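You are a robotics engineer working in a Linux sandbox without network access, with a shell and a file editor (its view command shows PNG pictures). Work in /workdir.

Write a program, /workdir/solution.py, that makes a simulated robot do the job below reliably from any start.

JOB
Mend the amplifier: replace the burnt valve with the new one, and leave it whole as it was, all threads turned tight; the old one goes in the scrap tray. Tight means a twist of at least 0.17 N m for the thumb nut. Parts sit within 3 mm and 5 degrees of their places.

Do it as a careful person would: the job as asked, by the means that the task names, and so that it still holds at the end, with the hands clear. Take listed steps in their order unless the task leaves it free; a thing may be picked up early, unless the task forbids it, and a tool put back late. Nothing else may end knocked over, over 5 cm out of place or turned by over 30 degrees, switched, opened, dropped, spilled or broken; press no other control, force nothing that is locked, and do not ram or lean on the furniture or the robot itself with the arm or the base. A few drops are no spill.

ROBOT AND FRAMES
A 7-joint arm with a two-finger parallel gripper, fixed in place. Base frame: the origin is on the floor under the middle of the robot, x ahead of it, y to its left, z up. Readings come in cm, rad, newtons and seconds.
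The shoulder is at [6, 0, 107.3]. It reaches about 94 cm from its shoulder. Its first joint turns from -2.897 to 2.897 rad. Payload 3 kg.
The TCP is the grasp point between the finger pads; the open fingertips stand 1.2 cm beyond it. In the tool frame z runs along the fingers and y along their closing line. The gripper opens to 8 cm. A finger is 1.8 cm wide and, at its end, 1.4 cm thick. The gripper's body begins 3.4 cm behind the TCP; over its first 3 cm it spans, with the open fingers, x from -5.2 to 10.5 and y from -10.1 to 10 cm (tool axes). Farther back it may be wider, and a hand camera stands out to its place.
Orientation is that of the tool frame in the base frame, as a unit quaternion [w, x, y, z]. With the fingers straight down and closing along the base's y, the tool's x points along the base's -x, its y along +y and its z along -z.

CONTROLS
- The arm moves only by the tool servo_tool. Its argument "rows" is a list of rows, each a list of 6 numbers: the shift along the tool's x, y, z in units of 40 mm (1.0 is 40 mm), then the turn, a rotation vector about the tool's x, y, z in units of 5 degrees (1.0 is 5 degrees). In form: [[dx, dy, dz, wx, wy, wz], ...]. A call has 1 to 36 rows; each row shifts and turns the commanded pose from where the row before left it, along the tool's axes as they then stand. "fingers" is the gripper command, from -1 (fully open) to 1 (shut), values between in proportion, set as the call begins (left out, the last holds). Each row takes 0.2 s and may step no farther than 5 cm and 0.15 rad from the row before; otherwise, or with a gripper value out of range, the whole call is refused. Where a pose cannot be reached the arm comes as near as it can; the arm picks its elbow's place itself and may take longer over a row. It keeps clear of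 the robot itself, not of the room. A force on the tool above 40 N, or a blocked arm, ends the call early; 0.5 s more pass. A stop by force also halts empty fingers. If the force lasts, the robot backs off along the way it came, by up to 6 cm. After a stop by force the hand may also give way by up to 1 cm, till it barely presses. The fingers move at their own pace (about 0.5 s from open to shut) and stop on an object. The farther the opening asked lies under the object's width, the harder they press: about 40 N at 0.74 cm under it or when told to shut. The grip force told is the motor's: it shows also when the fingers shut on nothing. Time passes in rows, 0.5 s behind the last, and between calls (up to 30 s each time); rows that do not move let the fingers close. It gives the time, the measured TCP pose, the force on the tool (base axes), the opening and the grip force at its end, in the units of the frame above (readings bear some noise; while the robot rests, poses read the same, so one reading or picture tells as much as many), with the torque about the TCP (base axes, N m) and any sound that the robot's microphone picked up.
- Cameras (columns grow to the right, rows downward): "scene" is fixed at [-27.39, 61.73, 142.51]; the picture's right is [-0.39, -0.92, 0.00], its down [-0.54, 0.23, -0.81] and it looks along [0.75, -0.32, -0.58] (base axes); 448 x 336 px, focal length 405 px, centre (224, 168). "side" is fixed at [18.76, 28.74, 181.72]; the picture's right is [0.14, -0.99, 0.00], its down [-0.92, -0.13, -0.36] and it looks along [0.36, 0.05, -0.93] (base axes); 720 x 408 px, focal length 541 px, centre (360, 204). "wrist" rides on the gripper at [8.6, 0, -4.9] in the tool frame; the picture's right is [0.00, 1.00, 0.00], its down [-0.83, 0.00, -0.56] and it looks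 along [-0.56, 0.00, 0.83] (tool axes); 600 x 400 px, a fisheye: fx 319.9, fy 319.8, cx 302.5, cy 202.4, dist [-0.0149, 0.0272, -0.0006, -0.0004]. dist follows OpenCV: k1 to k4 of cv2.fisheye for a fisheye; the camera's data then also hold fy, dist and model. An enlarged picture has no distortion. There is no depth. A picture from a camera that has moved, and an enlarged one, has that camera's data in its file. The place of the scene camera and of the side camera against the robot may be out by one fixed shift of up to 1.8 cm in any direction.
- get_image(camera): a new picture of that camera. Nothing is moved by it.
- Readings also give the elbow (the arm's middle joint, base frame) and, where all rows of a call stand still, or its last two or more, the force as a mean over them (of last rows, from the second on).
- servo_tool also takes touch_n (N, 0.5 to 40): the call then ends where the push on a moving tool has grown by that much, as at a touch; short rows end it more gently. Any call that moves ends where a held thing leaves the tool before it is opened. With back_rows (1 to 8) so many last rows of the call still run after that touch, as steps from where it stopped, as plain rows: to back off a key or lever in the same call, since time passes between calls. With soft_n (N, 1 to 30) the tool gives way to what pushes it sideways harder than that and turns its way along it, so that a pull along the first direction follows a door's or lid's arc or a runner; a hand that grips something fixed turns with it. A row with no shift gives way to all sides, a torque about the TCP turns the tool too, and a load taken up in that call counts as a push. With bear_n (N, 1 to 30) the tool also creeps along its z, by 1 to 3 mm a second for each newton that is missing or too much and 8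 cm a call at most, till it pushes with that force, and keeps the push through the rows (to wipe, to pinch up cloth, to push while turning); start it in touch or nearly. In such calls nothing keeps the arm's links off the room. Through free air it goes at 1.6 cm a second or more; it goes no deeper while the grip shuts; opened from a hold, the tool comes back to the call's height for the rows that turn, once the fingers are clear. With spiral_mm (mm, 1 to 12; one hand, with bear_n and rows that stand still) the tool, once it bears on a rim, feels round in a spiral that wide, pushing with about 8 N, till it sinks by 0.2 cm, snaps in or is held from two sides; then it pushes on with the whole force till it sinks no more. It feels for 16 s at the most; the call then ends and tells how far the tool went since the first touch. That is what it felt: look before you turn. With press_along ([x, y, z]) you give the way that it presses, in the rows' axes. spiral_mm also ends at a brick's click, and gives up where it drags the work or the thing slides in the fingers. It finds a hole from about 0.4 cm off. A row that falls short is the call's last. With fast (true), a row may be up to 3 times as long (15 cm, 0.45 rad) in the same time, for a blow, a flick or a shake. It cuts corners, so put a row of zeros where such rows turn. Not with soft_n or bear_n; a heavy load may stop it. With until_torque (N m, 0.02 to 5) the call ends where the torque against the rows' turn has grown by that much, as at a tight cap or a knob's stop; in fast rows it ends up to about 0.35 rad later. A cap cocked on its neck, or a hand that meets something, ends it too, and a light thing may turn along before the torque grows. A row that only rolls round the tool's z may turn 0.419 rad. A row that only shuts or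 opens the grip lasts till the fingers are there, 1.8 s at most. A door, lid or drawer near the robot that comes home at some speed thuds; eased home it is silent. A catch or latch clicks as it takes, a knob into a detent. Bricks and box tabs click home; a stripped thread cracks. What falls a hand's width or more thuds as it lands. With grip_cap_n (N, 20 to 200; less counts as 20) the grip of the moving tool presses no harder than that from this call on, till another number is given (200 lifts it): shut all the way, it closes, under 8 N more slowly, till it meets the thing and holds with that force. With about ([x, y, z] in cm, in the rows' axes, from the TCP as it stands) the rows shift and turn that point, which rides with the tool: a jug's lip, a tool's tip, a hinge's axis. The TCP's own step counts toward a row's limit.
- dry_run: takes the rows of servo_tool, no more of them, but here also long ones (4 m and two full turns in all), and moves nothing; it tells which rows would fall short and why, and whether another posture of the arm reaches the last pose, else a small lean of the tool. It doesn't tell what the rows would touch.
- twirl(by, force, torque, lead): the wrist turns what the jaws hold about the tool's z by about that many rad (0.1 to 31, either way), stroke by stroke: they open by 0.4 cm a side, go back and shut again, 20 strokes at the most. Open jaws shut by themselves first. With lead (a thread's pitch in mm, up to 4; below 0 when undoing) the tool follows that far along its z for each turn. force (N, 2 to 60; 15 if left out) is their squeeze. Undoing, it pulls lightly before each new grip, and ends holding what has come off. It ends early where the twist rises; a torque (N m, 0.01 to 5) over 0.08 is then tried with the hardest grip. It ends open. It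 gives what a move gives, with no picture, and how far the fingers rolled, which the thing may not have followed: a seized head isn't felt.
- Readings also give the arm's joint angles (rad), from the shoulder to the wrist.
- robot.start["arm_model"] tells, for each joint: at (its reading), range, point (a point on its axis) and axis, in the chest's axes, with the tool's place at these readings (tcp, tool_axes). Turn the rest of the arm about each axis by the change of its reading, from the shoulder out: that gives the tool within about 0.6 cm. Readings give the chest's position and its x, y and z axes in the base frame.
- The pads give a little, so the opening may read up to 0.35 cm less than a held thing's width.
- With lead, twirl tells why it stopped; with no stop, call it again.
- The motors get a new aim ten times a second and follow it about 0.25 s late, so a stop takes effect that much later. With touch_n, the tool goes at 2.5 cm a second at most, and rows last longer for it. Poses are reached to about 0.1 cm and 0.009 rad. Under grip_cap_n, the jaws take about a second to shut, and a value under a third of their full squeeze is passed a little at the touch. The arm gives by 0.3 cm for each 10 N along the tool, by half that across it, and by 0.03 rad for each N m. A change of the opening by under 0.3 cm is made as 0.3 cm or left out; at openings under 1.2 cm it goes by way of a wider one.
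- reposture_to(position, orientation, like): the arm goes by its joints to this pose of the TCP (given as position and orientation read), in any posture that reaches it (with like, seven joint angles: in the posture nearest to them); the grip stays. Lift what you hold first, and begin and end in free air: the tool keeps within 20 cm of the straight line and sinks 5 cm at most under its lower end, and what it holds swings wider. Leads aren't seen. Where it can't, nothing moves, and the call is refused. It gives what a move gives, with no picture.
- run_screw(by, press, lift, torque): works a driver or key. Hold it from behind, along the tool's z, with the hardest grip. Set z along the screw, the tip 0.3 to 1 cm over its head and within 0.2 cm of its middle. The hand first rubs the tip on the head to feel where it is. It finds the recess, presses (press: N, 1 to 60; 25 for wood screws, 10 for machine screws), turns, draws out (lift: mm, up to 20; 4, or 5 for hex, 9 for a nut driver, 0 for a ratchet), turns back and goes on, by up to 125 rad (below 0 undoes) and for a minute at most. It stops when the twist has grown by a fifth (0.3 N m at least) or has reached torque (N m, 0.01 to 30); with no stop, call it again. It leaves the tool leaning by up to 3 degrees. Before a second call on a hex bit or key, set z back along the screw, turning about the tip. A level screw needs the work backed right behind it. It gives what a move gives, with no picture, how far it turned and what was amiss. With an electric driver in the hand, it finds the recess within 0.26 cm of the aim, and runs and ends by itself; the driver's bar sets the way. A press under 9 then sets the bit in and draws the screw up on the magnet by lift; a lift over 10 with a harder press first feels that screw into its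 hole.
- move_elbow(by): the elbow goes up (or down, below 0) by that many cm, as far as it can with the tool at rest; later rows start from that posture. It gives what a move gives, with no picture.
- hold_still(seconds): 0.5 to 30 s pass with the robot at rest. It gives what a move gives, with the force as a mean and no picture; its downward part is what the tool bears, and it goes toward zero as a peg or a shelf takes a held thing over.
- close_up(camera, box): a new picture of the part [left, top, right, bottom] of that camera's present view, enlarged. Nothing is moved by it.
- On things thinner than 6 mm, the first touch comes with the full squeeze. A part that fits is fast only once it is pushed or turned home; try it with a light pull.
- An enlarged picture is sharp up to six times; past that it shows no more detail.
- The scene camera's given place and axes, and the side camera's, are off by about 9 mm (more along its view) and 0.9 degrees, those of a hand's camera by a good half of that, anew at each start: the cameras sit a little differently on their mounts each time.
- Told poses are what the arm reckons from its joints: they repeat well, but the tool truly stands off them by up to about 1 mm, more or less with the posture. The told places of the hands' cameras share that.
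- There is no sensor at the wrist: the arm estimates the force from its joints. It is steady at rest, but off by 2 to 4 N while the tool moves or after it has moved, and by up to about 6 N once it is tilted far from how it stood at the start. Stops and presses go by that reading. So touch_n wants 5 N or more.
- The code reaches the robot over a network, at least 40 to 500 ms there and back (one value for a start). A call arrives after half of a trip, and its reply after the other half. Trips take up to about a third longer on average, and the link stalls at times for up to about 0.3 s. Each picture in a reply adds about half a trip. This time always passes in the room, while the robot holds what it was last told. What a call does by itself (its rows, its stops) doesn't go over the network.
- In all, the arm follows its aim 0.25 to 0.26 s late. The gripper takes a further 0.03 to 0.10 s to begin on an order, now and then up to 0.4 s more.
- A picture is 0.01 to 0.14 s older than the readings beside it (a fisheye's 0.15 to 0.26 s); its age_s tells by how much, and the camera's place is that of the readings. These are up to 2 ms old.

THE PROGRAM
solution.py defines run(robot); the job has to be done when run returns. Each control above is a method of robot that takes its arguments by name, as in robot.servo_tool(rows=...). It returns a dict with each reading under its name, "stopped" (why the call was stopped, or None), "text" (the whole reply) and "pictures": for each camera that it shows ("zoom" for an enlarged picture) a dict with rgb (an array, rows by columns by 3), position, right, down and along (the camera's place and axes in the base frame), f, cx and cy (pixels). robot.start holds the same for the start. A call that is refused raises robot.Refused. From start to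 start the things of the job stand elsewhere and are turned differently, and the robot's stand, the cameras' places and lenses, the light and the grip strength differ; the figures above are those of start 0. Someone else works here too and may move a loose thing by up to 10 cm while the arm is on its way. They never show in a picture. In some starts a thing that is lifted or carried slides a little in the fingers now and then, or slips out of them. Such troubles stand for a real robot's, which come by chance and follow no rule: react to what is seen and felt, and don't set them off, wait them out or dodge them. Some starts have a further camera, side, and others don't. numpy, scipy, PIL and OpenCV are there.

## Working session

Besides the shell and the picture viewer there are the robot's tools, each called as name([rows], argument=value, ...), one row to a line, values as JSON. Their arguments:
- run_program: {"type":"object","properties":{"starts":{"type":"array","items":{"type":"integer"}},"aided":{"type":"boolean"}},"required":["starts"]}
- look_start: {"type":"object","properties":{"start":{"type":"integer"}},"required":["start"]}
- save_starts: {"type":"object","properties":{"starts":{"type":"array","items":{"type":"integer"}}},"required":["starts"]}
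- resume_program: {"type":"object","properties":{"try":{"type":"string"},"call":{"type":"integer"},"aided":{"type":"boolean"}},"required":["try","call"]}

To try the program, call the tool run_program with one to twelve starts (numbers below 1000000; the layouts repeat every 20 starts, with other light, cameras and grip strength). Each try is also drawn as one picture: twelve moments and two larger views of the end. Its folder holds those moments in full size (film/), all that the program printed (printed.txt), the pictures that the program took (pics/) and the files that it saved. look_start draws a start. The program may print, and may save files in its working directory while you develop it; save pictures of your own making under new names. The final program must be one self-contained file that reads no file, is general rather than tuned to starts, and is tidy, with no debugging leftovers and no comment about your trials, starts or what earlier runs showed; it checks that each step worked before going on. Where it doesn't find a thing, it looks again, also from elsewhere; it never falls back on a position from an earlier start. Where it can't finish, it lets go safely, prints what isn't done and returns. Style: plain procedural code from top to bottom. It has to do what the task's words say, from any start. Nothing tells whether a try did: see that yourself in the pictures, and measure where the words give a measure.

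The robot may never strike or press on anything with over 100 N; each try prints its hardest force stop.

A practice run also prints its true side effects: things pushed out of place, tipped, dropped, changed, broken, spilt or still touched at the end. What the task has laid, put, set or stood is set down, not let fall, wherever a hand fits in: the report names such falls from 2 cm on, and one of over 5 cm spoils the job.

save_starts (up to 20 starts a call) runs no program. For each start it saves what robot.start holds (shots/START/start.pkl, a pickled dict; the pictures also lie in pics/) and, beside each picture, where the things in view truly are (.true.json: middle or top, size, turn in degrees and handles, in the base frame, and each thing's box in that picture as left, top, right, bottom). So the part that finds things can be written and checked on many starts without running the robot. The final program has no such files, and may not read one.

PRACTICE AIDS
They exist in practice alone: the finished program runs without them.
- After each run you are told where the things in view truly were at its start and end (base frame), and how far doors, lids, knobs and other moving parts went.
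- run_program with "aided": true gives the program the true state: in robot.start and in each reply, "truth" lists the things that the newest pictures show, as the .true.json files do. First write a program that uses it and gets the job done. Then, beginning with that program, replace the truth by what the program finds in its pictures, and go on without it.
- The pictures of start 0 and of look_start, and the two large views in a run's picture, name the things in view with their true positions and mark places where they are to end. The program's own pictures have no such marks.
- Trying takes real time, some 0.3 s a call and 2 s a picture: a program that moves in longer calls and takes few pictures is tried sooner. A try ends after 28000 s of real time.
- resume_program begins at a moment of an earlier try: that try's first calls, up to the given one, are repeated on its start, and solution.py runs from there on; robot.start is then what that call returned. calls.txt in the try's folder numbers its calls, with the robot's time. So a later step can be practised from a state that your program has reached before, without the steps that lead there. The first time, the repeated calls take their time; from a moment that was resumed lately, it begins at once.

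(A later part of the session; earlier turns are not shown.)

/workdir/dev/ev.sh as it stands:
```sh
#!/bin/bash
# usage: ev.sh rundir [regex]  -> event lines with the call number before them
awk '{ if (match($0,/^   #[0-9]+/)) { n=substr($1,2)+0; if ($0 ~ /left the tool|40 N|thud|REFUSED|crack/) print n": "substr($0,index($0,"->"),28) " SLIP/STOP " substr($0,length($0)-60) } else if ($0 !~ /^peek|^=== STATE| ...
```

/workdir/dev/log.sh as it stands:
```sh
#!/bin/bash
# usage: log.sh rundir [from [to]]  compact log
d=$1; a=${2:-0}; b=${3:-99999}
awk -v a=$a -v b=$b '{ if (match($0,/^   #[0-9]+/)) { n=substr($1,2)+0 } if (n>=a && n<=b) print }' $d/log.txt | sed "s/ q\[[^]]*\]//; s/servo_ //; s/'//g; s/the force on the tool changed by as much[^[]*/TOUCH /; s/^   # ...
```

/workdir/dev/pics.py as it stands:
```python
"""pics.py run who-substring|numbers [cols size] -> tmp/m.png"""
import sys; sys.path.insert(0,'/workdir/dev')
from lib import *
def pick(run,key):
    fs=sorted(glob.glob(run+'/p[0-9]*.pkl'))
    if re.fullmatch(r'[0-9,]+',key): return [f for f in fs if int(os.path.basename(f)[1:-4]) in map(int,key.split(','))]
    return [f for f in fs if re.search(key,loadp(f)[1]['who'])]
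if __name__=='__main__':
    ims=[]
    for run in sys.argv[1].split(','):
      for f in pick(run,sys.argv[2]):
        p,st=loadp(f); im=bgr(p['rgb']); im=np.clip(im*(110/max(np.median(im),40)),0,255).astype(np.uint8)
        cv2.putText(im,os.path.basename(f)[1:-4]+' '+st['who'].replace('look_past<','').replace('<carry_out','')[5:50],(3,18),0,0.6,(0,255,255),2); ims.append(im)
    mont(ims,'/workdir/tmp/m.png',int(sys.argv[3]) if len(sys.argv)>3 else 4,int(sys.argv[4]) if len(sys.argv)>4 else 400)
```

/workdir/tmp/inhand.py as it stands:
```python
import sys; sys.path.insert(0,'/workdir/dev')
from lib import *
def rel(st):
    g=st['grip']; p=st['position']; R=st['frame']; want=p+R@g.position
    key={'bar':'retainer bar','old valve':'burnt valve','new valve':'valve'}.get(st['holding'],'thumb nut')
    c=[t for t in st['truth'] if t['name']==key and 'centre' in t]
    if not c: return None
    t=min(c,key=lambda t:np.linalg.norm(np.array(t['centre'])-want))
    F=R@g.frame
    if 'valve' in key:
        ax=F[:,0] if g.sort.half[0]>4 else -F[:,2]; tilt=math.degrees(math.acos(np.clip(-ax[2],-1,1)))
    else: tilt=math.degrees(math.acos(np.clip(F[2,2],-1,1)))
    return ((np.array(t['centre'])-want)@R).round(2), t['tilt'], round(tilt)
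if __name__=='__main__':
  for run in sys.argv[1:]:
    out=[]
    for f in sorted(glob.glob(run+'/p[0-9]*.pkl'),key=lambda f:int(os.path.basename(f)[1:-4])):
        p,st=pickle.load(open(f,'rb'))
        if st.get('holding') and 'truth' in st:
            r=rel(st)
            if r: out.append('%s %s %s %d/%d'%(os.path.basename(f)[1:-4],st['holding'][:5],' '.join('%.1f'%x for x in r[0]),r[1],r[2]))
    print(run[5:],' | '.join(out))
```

```bash
cd /workdir && for s in 3 2 11; do echo "##### $s"; W=110 dev/ev.sh runs/031_start$s | head -90; done
```

```text
##### 3
: === step find_amplifier ()
4: === step calibrate ()
34: === step survey ()
51: survey tray [26.1 -1.1 1.5] 0.74
51: survey holder [-24.9 -4.2 1.1] 0.69
51: survey new valve [-29.3 3.3 1.5] 0.74
51: clutter 87 -51.0 front -21.000000000000004
51: === step stand_new_valve ()
54: locate holder [-25.01 -4.06 1.1 ] 89.8 0.87
57: locate new valve [-29.42 3.4 1.55] -147.8 0.78
61: still there new valve 0.49
66: park new valve [-39.7 4. 2.1]
77: locate new valve [-39.84 4.12 1.55] 179.9 0.8
81: still there new valve 0.84
90: still there holder 0.58
94: === step feel_studs ()
127: === step take_nut_off (-1,)
137: park left nut [-38. 5. 1.4]
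146: === step take_nut_off (1,)
158: park right nut [ 16. -14. 1.4]
166: === step take_bar_off ()
175: park bar [38. -1.6 1.4]
183: === step find_burnt_valve ()
186: shades {-1: (-9.472642), 1: (-5.511285)}
186: === step scrap_old_valve ()
189: locate tray [26.04 -1.01 1.5 ] 89.7 0.91
203: still there tray 0.77
211: locate old valve [26.47 -1.46 1.55] -72.6 0.84
211: === step plug_new_valve ()
216: locate holder [-24.93 -3.96 1.1 ] 89.7 0.71
220: still there new valve 0.56
227: centred True peek
248: === step put_bar_on ()
252: locate bar [38.1 0.06 0.5 ] 89.8 0.91
256: still there bar 0.83
269: === step put_nut_on (-1,)
273: locate left nut [-37.99 4.87 0.65] 53.8 0.91
277: still there left nut 0.89
284: centred True peek
287: -> [-21.42, 2.06, 13.91] F[- SLIP/STOP pose is now the measured one [travel<lower_onto<put_nut_on]
287: !!! mishap the left nut slipped out of the fingers
289: === step put_nut_on (-1,)
292: locate left nut [-28.35 0.17 0.65] 44.6 0.82
295: locate left nut [-28.33 0.07 0.65] 45.0 0.9
299: still there left nut 0.39
303: centred False peek
305: -> [-28.3, 0.02, 10.5] F[-0. SLIP/STOP pose is now the measured one [travel<lower_onto<put_nut_on]
305: !!! mishap the left nut slipped out of the fingers
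307: === step put_nut_on (-1,)
310: locate left nut [-29.48 -0.62 0.65] 51.2 0.9
314: still there left nut 0.47
318: centred False peek
330: === step put_nut_on (1,)
334: locate right nut [ 16.06 -13.93 0.65] 48.5 0.91
338: still there right nut 0.77
345: centred True peek
358: === step tighten (-1,)
389: twist -1 24 0.08 0.05
418: twist -1 24 0.09 -0.04
447: twist -1 24 -0.07 0.18
476: twist -1 24 0.15 -0.01
505: twist -1 24 -0.17 0.13
534: twist -1 24 0.18 -0.04
563: twist -1 24 0.04 0.02
592: twist -1 24 -0.01 0.05
621: twist -1 24 0.04 -0.06
650: twist -1 24 0.04 0.01
679: twist -1 24 -0.22 0.09
708: twist -1 24 -0.08 0.06
709: !!! mishap the left nut does not get tight
711: === step tighten (-1,)
742: twist -1 24 -0.07 0.13
771: twist -1 24 0.1 -0.07
800: twist -1 24 0.11 -0.09
829: twist -1 24 -0.08 0.06
858: twist -1 24 -0.03 0.02
887: twist -1 24 -0.03 0.04
916: twist -1 24 0.09 -0.08
945: twist -1 24 0.02 0.12
974: twist -1 24 -0.01 0.14
1003: twist -1 24 0.14 -0.03
1032: twist -1 24 0.12 0.02
1061: twist -1 24 -0.09 0.18
1062: !!! mishap the left nut does not get tight
1064: === step tighten (-1,)
1095: twist -1 24 -0.01 0.05
1124: twist -1 24 0.17 -0.05
1153: twist -1 24 -0.14 0.07
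1182: twist -1 24 0.07 0.03
1211: twist -1 24 0.25 -0.07
##### 2
: === step find_amplifier ()
4: === step calibrate ()
34: === step survey ()
50: survey tray [26. -0.6 1.5] 0.71
50: survey holder [-25. -3.9 1.1] 0.81
50: survey new valve [ -3. -12. 1.5] 0.84
50: clutter 83 -51.0 front -21.000000000000007
50: === step stand_new_valve ()
54: locate holder [-24.98 -3.89 1.1 ] 90.3 0.84
58: locate new valve [ -2.99 -11.93 1.55] -96.9 0.75
62: still there new valve 0.46
67: park new valve [-38. -5.8 1.7]
78: locate new valve [-37.97 -6.04 1.55] -90.0 0.84
82: still there new valve 0.84
91: still there holder 0.42
96: === step feel_studs ()
130: === step take_nut_off (-1,)
140: park left nut [-38. 5. 1.5]
148: === step take_nut_off (1,)
160: park right nut [ 16. -14. 1.5]
168: === step take_bar_off ()
176: park bar [ 35.4 -14. 1.2]
183: === step find_burnt_valve ()
186: shades {-1: (-9.642674), 1: (-5.788127)}
186: === step scrap_old_valve ()
189: locate tray [26.05 -1.02 1.5 ] 89.7 0.9
203: still there tray 0.76
213: locate old valve [25.36 -1.37 1.55] 105.7 0.97
213: === step plug_new_valve ()
218: locate holder [-24.94 -3.95 1.1 ] 88.8 0.36
221: locate holder [-24.84 -3.96 1.1 ] 86.2 0.4
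224: locate holder [-24.84 -3.88 1.1 ] 87.9 0.36
227: locate holder [ 26.33 -12.35 1.1 ] 90.2 0.35
230: locate holder [ 40.96 -12.03 1.1 ] 89.9 0.34
233: locate holder [-24.97 -3.94 1.1 ] 89.5 0.63
236: locate holder [-24.92 -3.93 1.1 ] 88.7 0.42
239: locate holder [-24.81 -3.98 1.1 ] 88.6 0.53
242: locate holder [-24.91 -3.94 1.1 ] 88.7 0.4
246: locate holder [35.74 -2.65 1.1 ] 90.3 0.26
##### 11
: === step find_amplifier ()
4: === step calibrate ()
34: === step survey ()
49: survey tray [26.2 -1.1 1.5] 0.73
49: survey holder [-25.7 6.6 1.1] 0.6
49: survey new valve [-31.6 4.7 1.5] 0.69
49: clutter 94 -51.0 front -21.0
49: === step stand_new_valve ()
53: locate holder [-26.25 5.98 1.1 ] 64.3 0.81
57: locate new valve [-31.72 4.79 1.55] -112.6 0.82
62: still there new valve 0.73
67: park new valve [-40. -1. 1.7]
79: locate new valve [-39.97 0.97 1.55] -89.7 0.75
83: still there new valve 0.37
92: still there holder 0.0
92: !!! mishap the holder is no longer where it was
93: === step stand_new_valve ()
97: locate holder [-26.23 5.96 1.1 ] 63.4 0.73
97: park new valve [-27.9 -8. 1.7]
108: locate new valve [-29.88 -8.07 1.55] 178.6 0.82
112: still there new valve 0.35
122: still there holder 0.0
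122: !!! mishap the holder is no longer where it was
123: === step stand_new_valve ()
126: locate holder [-26.23 5.94 1.1 ] 63.7 0.77
126: park new valve [-40. 4.9 1.7]
137: locate new valve [-39.96 2.89 1.55] -89.8 0.75
141: still there new valve 0.37
150: still there holder 0.0
150: !!! mishap the holder is no longer where it was
151: === step stand_new_valve ()
155: locate holder [-26.24 5.96 1.1 ] 63.9 0.73
155: park new valve [-27.9 -8. 1.7]
166: locate new valve [-29.83 -8.03 1.55] 179.4 0.81
170: still there new valve 0.37
180: still there holder 0.0
180: !!! mishap the holder is no longer where it was
181: === step stand_new_valve ()
184: locate holder [-26.23 5.95 1.1 ] 63.7 0.76
184: park new valve [-40. 5. 1.7]
195: locate new valve [-40.02 2.81 1.55] -90.3 0.76
199: still there new valve 0.38
209: still there holder 0.0
209: !!! mishap the holder is no longer where it was
```

```bash
cd /workdir && for d in runs/030_start* runs/031_start*; do echo "## $d: $(grep -c . $d/log.txt) $(tail -1 $d/printed.txt | cut -c1-80)"; W=170 dev/ev.sh $d "SLIP|mishap" | head -8; done 2>&1 | cut -c1-170
```

```text
## runs/030_start1: 139 ValueError: The truth value of an array with more than one element is ambiguous.
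83: -> [-38.0, -3.96, 4.62] F[0. SLIP/STOP pose is now the measured one [rise<pick_up<stand_new_valve]
83: !!! mishap the new valve slipped out of the fingers
## runs/030_start10: 149 ValueError: The truth value of an array with more than one element is ambiguous.
84: !!! mishap the hand has no room
## runs/030_start12: 117 ValueError: The truth value of an array with more than one element is ambiguous.
## runs/030_start13: 200 ValueError: The truth value of an array with more than one element is ambiguous.
62: -> [-18.03, 5.54, 4.62] F[0. SLIP/STOP are from after the stop); the [feel<nudge<stand_new_valve]
127: !!! mishap the hand has no room
## runs/030_start16: 174 ValueError: The truth value of an array with more than one element is ambiguous.
## runs/030_start18: 141 ValueError: The truth value of an array with more than one element is ambiguous.
## runs/030_start19: 142 ValueError: The truth value of an array with more than one element is ambiguous.
86: -> [-38.27, 2.87, 5.2] F[-1. SLIP/STOP now the measured one [travel<put_in_holder<stand_new_valve]
86: !!! mishap the new valve slipped out of the fingers
## runs/030_start2: 120 ValueError: The truth value of an array with more than one element is ambiguous.
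## runs/030_start4: 138 ValueError: The truth value of an array with more than one element is ambiguous.
## runs/030_start7: 141 ValueError: The truth value of an array with more than one element is ambiguous.
## runs/030_start8: 135 ValueError: The truth value of an array with more than one element is ambiguous.
## runs/030_start9: 134 ValueError: The truth value of an array with more than one element is ambiguous.
## runs/031_start1: 443 
## runs/031_start10: 718 the holder is no longer where it was; trying again
128: !!! mishap the holder is no longer where it was
## runs/031_start11: 277 not done: stand_new_valve the holder is no longer where it was
92: !!! mishap the holder is no longer where it was
122: !!! mishap the holder is no longer where it was
150: !!! mishap the holder is no longer where it was
180: !!! mishap the holder is no longer where it was
209: !!! mishap the holder is no longer where it was
## runs/031_start12: 327 not done: plug_new_valve the holder was not found
## runs/031_start13: 602 the new valve slipped out of the fingers; trying again
110: -> [-33.85, -2.26, 6.6] F[0. SLIP/STOP d pose is now the measured one [travel<park<stand_new_valve]
110: !!! mishap the new valve slipped out of the fingers
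## runs/031_start15: 428 
## runs/031_start16: 499 
## runs/031_start17: 365 not done: put_bar_on the hand has no room
175: -> [38.03, -3.52, 19.4] F[1. SLIP/STOP pose is now the measured one thud [travel<park<take_bar_off]
175: !!! mishap the bar slipped out of the fingers
256: -> [38.14, -3.45, 12.7] F[-1 SLIP/STOP pose is now the measured one [travel<lower_onto<put_bar_on]
256: !!! mishap the bar slipped out of the fingers
261: !!! mishap the hand has no room
266: !!! mishap the hand has no room
271: !!! mishap the hand has no room
276: !!! mishap the hand has no room
## runs/031_start19: 420 not done: put_nut_on the hand has no room
297: !!! mishap the right nut is no longer where it was
305: !!! mishap the hand has no room
310: !!! mishap the hand has no room
315: !!! mishap the hand has no room
320: !!! mishap the hand has no room
## runs/031_start2: 320 not done: plug_new_valve the holder was not found
## runs/031_start3: 2291 not done: tighten the left nut does not get tight
287: -> [-21.42, 2.06, 13.91] F[- SLIP/STOP pose is now the measured one [travel<lower_onto<put_nut_on]
287: !!! mishap the left nut slipped out of the fingers
305: -> [-28.3, 0.02, 10.5] F[-0. SLIP/STOP pose is now the measured one [travel<lower_onto<put_nut_on]
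305: !!! mishap the left nut slipped out of the fingers
709: !!! mishap the left nut does not get tight
1062: !!! mishap the left nut does not get tight
1415: !!! mishap the left nut does not get tight
1768: !!! mishap the left nut does not get tight
## runs/031_start8: 451 
```

```bash
cd /workdir && cat tmp/inhand2.py; W=200 dev/log.sh runs/031_start3 269 330
```

```text
import sys; sys.path.insert(0,'/workdir/tmp'); sys.path.insert(0,'/workdir/dev')
from lib import *
from inhand import rel
for run in sys.argv[1:]:
    out=[]; n=0
    for f in pfiles(run):
        p,st=pickle.load(open(f,'rb'))
        if st.get('holding') and 'truth' in st:
            r=rel(st); n+=1
            if r and (np.abs(r[0]).max()>0.22 or min(abs(r[1]-r[2]),abs(180-r[1]-r[2]) if 'valve' not in st['holding'] else 99)>3): out.append('%s %s %s %d/%d %s'%(os.path.basename(f)[1:-4],st['holding'][:5],' '.join('%.1f'%x for x in r[0]),r[1],r[2],re.sub('look<|look_past<|peek<|still_there<','',st['who']).split('<')[0]))
    print(run[5:],n,' | '.join(out[:10]))
#269 771s {rows: 3} -> [1.57,-0.13,19.04] F[-1.6,0.2,0.5] Mz0.03 w4.52 g0 [rise<put_bar_on]
=== STATE 13 call 269
=== step put_nut_on (-1,)
#270 775s {rows: 16} -> [-44.43,4.78,17.01] F[0.1,1.2,1.1] Mz0.00 w4.52 g0 [travel<look_down<locate]
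#271 776s {rows: 4} -> [-44.43,4.82,9.55] F[-0.6,0.3,1.7] Mz0.19 w4.52 g0 [travel<look_down<locate]
#272 777s hold_s {seconds: 0.5} -> [-44.41,4.83,9.48] F[-0.4,0.6,1.0] Mz0.15 w4.52 g0 [rest<look<look_down]
#273 get_image {camera: wrist} [look<look_down<locate]
locate left nut [-37.99 4.87 0.65] 53.8 0.91
#274 779s {rows: 1,fingers: -0.18} -> [-44.41,4.83,9.49] F[-0.3,0.6,1.1] Mz0.15 w4.82 g0 [fingers<reach_for<pick_up_centred]
#275 780s {rows: 3} -> [-37.96,4.83,5.95] F[-0.2,-0.4,0.9] Mz0.04 w4.82 g0 [travel<reach_for<pick_up_centred]
#276 782s hold_s {seconds: 0.5} -> [-38.01,4.81,5.84] F[-0.4,-0.2,1.0] Mz0.11 w4.82 g0 [rest<look<still_there]
#277 get_image {camera: wrist} [look<still_there<reach_for]
still there left nut 0.89
#278 786s {rows: 15,touch_n: 6} -> [-38.0,4.88,1.44] F[-1.6,-0.8,1.1] Mz0.23 w4.82 g0 [feel<reach_for<pick_up_centred]
#279 786s {rows: 1,fingers: 1.0} -> [-37.98,4.87,1.42] F[-1.7,-0.7,1.1] Mz0.22 w2.34 g45 [fingers<grip<pick_up_centred]
#280 788s {rows: 1,fingers: 0.07} -> [-37.98,4.87,1.42] F[-1.8,-0.7,1.1] Mz0.22 w3.73 g0 [fingers<release<pick_up_centred]
#281 791s {rows: 12} -> [-37.93,4.81,1.44] F[0.1,-0.2,0.9] Mz0.27 w3.73 g0 [pick_up_centred<put_nut_on]
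#282 792s {rows: 1,fingers: 1.0} -> [-37.95,4.81,1.42] F[0.7,-0.5,1.2] Mz0.24 w2.34 g45 [fingers<grip<pick_up_centred]
#283 793s hold_s {seconds: 0.5} -> [-37.96,4.82,1.43] F[0.7,-0.5,1.2] Mz0.24 w2.34 g45 [rest<look<peek]
#284 get_image {camera: wrist} [look<peek<pick_up_centred]
centred True peek
#285 794s {rows: 2} -> [-37.96,4.83,4.36] F[-0.5,-1.5,0.1] Mz0.06 w2.34 g45 [rise<pick_up_centred<put_nut_on]
#286 795s {rows: 1} -> [-37.94,4.79,5.84] F[0.3,-0.9,-0.1] Mz0.02 w2.34 g45 [travel<lower_onto<put_nut_on]
#287 797s {rows: 11} -> [-21.42,2.06,13.91] F[-0.6,-0.3,0.2] Mz-0.05 w0.00 g31 stopped in row 7: the held thing left the tool; the commanded pose is now the measured one [travel<lower_onto<put_nut_on]
!!! mishap the left nut slipped out of the fingers
#288 798s {rows: 1,fingers: -0.12} -> [-21.41,2.08,13.91] F[-0.4,-0.2,0.6] Mz-0.01 w4.49 g0 [fingers]
#289 799s {rows: 3} -> [-21.41,2.04,16.87] F[-1.2,-1.1,0.6] Mz0.19 w4.49 g0 []
=== step put_nut_on (-1,)
#290 801s {rows: 8} -> [-26.95,5.31,9.45] F[-0.4,0.2,0.9] Mz0.16 w4.49 g0 [travel<look_down<locate]
#291 802s hold_s {seconds: 0.5} -> [-26.97,5.3,9.48] F[-0.2,0.5,1.1] Mz0.13 w4.49 g0 [rest<look<look_down]
#292 get_image {camera: wrist} [look<look_down<locate]
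locate left nut [-28.35 0.17 0.65] 44.6 0.82
#293 804s {rows: 3} -> [-33.93,3.34,9.48] F[-0.7,-0.1,0.8] Mz0.06 w4.49 g0 [travel<look_down<locate]
#294 805s hold_s {seconds: 0.5} -> [-33.91,3.35,9.48] F[-0.8,-0.1,0.8] Mz0.06 w4.49 g0 [rest<look<look_down]
#295 get_image {camera: wrist} [look<look_down<locate]
locate left nut [-28.33 0.07 0.65] 45.0 0.9
#296 807s {rows: 1,fingers: -0.18} -> [-33.91,3.35,9.48] F[-0.9,-0.1,0.8] Mz0.06 w4.79 g0 [fingers<reach_for<pick_up_centred]
#297 808s {rows: 5} -> [-28.3,0.09,6.01] F[-0.8,0.7,0.6] Mz0.21 w4.79 g0 [travel<reach_for<pick_up_centred]
#298 810s hold_s {seconds: 0.5} -> [-28.3,0.08,5.97] F[-0.8,0.8,0.4] Mz0.15 w4.79 g0 [rest<look<still_there]
#299 get_image {camera: wrist} [look<still_there<reach_for]
still there left nut 0.39
#300 814s {rows: 16,touch_n: 6} -> [-28.37,0.07,1.47] F[-0.2,-0.1,0.4] Mz0.06 w4.79 g0 [feel<reach_for<pick_up_centred]
#301 815s {rows: 1,fingers: 1.0} -> [-28.36,0.06,1.49] F[-0.5,-0.1,0.6] Mz0.07 w2.34 g45 [fingers<grip<pick_up_centred]
#302 816s hold_s {seconds: 0.5} -> [-28.37,0.07,1.49] F[-0.4,0.0,0.7] Mz0.07 w2.34 g45 [rest<look<peek]
#303 get_image {camera: wrist} [look<peek<pick_up_centred]
centred False peek
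#304 818s {rows: 2} -> [-28.32,0.07,4.47] F[-0.5,-0.6,0.3] Mz0.14 w2.34 g44 [rise<pick_up_centred<put_nut_on]
#305 819s {rows: 3} -> [-28.3,0.02,10.5] F[-0.9,-0.5,1.4] Mz0.11 w0.00 g35 stopped in row 3: the held thing left the tool; the commanded pose is now the measured one [travel<lower_onto<put_nut_on]
!!! mishap the left nut slipped out of the fingers
#306 820s {rows: 1,fingers: -0.12} -> [-28.31,0.03,10.5] F[-0.8,-0.5,1.3] Mz0.11 w4.49 g0 [fingers]
#307 821s {rows: 3} -> [-28.35,0.01,13.49] F[-1.6,-0.2,0.6] Mz-0.02 w4.49 g0 []
=== step put_nut_on (-1,)
#308 823s {rows: 5} -> [-33.84,3.21,9.51] F[-1.4,-1.3,1.1] Mz0.30 w4.49 g0 [travel<look_down<locate]
#309 824s hold_s {seconds: 0.5} -> [-33.85,3.21,9.53] F[-1.4,-1.8,0.8] Mz0.26 w4.49 g0 [rest<look<look_down]
#310 get_image {camera: wrist} [look<look_down<locate]
locate left nut [-29.48 -0.62 0.65] 51.2 0.9
#311 826s {rows: 1,fingers: -0.18} -> [-33.85,3.21,9.53] F[-1.4,-1.8,0.8] Mz0.26 w4.79 g0 [fingers<reach_for<pick_up_centred]
#312 827s {rows: 3} -> [-29.55,-0.57,6.0] F[0.1,1.1,1.4] Mz0.07 w4.79 g0 [travel<reach_for<pick_up_centred]
#313 828s hold_s {seconds: 0.5} -> [-29.52,-0.57,5.96] F[-0.1,1.5,1.3] Mz0.05 w4.79 g0 [rest<look<still_there]
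#314 get_image {camera: wrist} [look<still_there<reach_for]
still there left nut 0.47
#315 832s {rows: 16,touch_n: 6} -> [-29.46,-0.58,1.45] F[-0.5,-0.8,0.6] Mz0.04 w4.79 g0 [feel<reach_for<pick_up_centred]
#316 834s {rows: 1,fingers: 1.0} -> [-29.46,-0.57,1.44] F[-0.3,-0.8,0.6] Mz0.03 w2.34 g45 [fingers<grip<pick_up_centred]
#317 835s hold_s {seconds: 0.5} -> [-29.46,-0.57,1.45] F[-0.3,-0.8,0.6] Mz0.03 w2.34 g45 [rest<look<peek]
#318 get_image {camera: wrist} [look<peek<pick_up_centred]
centred False peek
#319 836s {rows: 2} -> [-29.48,-0.59,4.46] F[-0.2,-1.5,-0.5] Mz0.05 w2.34 g45 [rise<pick_up_centred<put_nut_on]
#320 838s {rows: 3} -> [-29.49,-0.62,10.42] F[-1.1,-0.1,-0.1] Mz0.10 w2.34 g45 [travel<lower_onto<put_nut_on]
#321 840s {rows: 8} -> [-9.27,0.01,19.97] F[-1.3,-0.4,-0.5] Mz0.13 w2.34 g45 [travel<lower_onto<put_nut_on]
#322 841s hold_s {seconds: 0.5} -> [-9.24,-0.0,19.94] F[-0.8,-0.7,-0.1] Mz0.12 w2.34 g44 [rest<look<peek]
#323 get_image {camera: wrist} [look<peek<lower_onto]
peek
#324 846s {rows: 23,touch_n: 6} -> [-9.2,0.01,16.74] F[-1.5,-0.6,0.1] Mz0.12 w2.34 g46 [feel<lower_onto<put_nut_on]
#325 847s {rows: 1,fingers: 0.15} -> [-9.2,0.01,16.71] F[-1.5,-0.3,0.3] Mz0.07 w3.43 g0 [fingers<release<put_nut_on]
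#326 911s twirl {by: 25,force: 40,lead: 1.0,torque: 0.25} -> [-9.18,0.01,16.58] F[-0.8,0.1,1.3] Mz0.06 w3.63 g0 [twirl<put_nut_on]
#327 972s twirl {by: 25,force: 40,lead: 1.0,torque: 0.25} -> [-9.15,0.01,16.54] F[-0.6,-0.7,0.8] Mz0.03 w3.63 g0 [twirl<put_nut_on]
#328 1033s twirl {by: 25,force: 40,lead: 1.0,torque: 0.25} -> [-9.19,-0.02,16.5] F[-0.3,-0.5,1.0] Mz0.03 w3.63 g0 [twirl<put_nut_on]
#329 1035s {rows: 1,fingers: 0.0} -> [-9.19,-0.02,16.5] F[-0.3,-0.6,1.0] Mz0.04 w4.03 g0 [fingers<put_nut_on]
#330 1036s {rows: 2} -> [-9.15,-0.09,19.51] F[-1.3,-1.4,0.8] Mz0.17 w4.03 g0 [rise<put_nut_on]
=== STATE 14 call 330
=== step put_nut_on (1,)
```

```bash
cd /workdir
cp -r dev/src dev/src_ctx4; python3 dev/pics.py runs/031_start3 4,40,186,273,277,295,299,310,314 3 520
```

```text
(no output)
```

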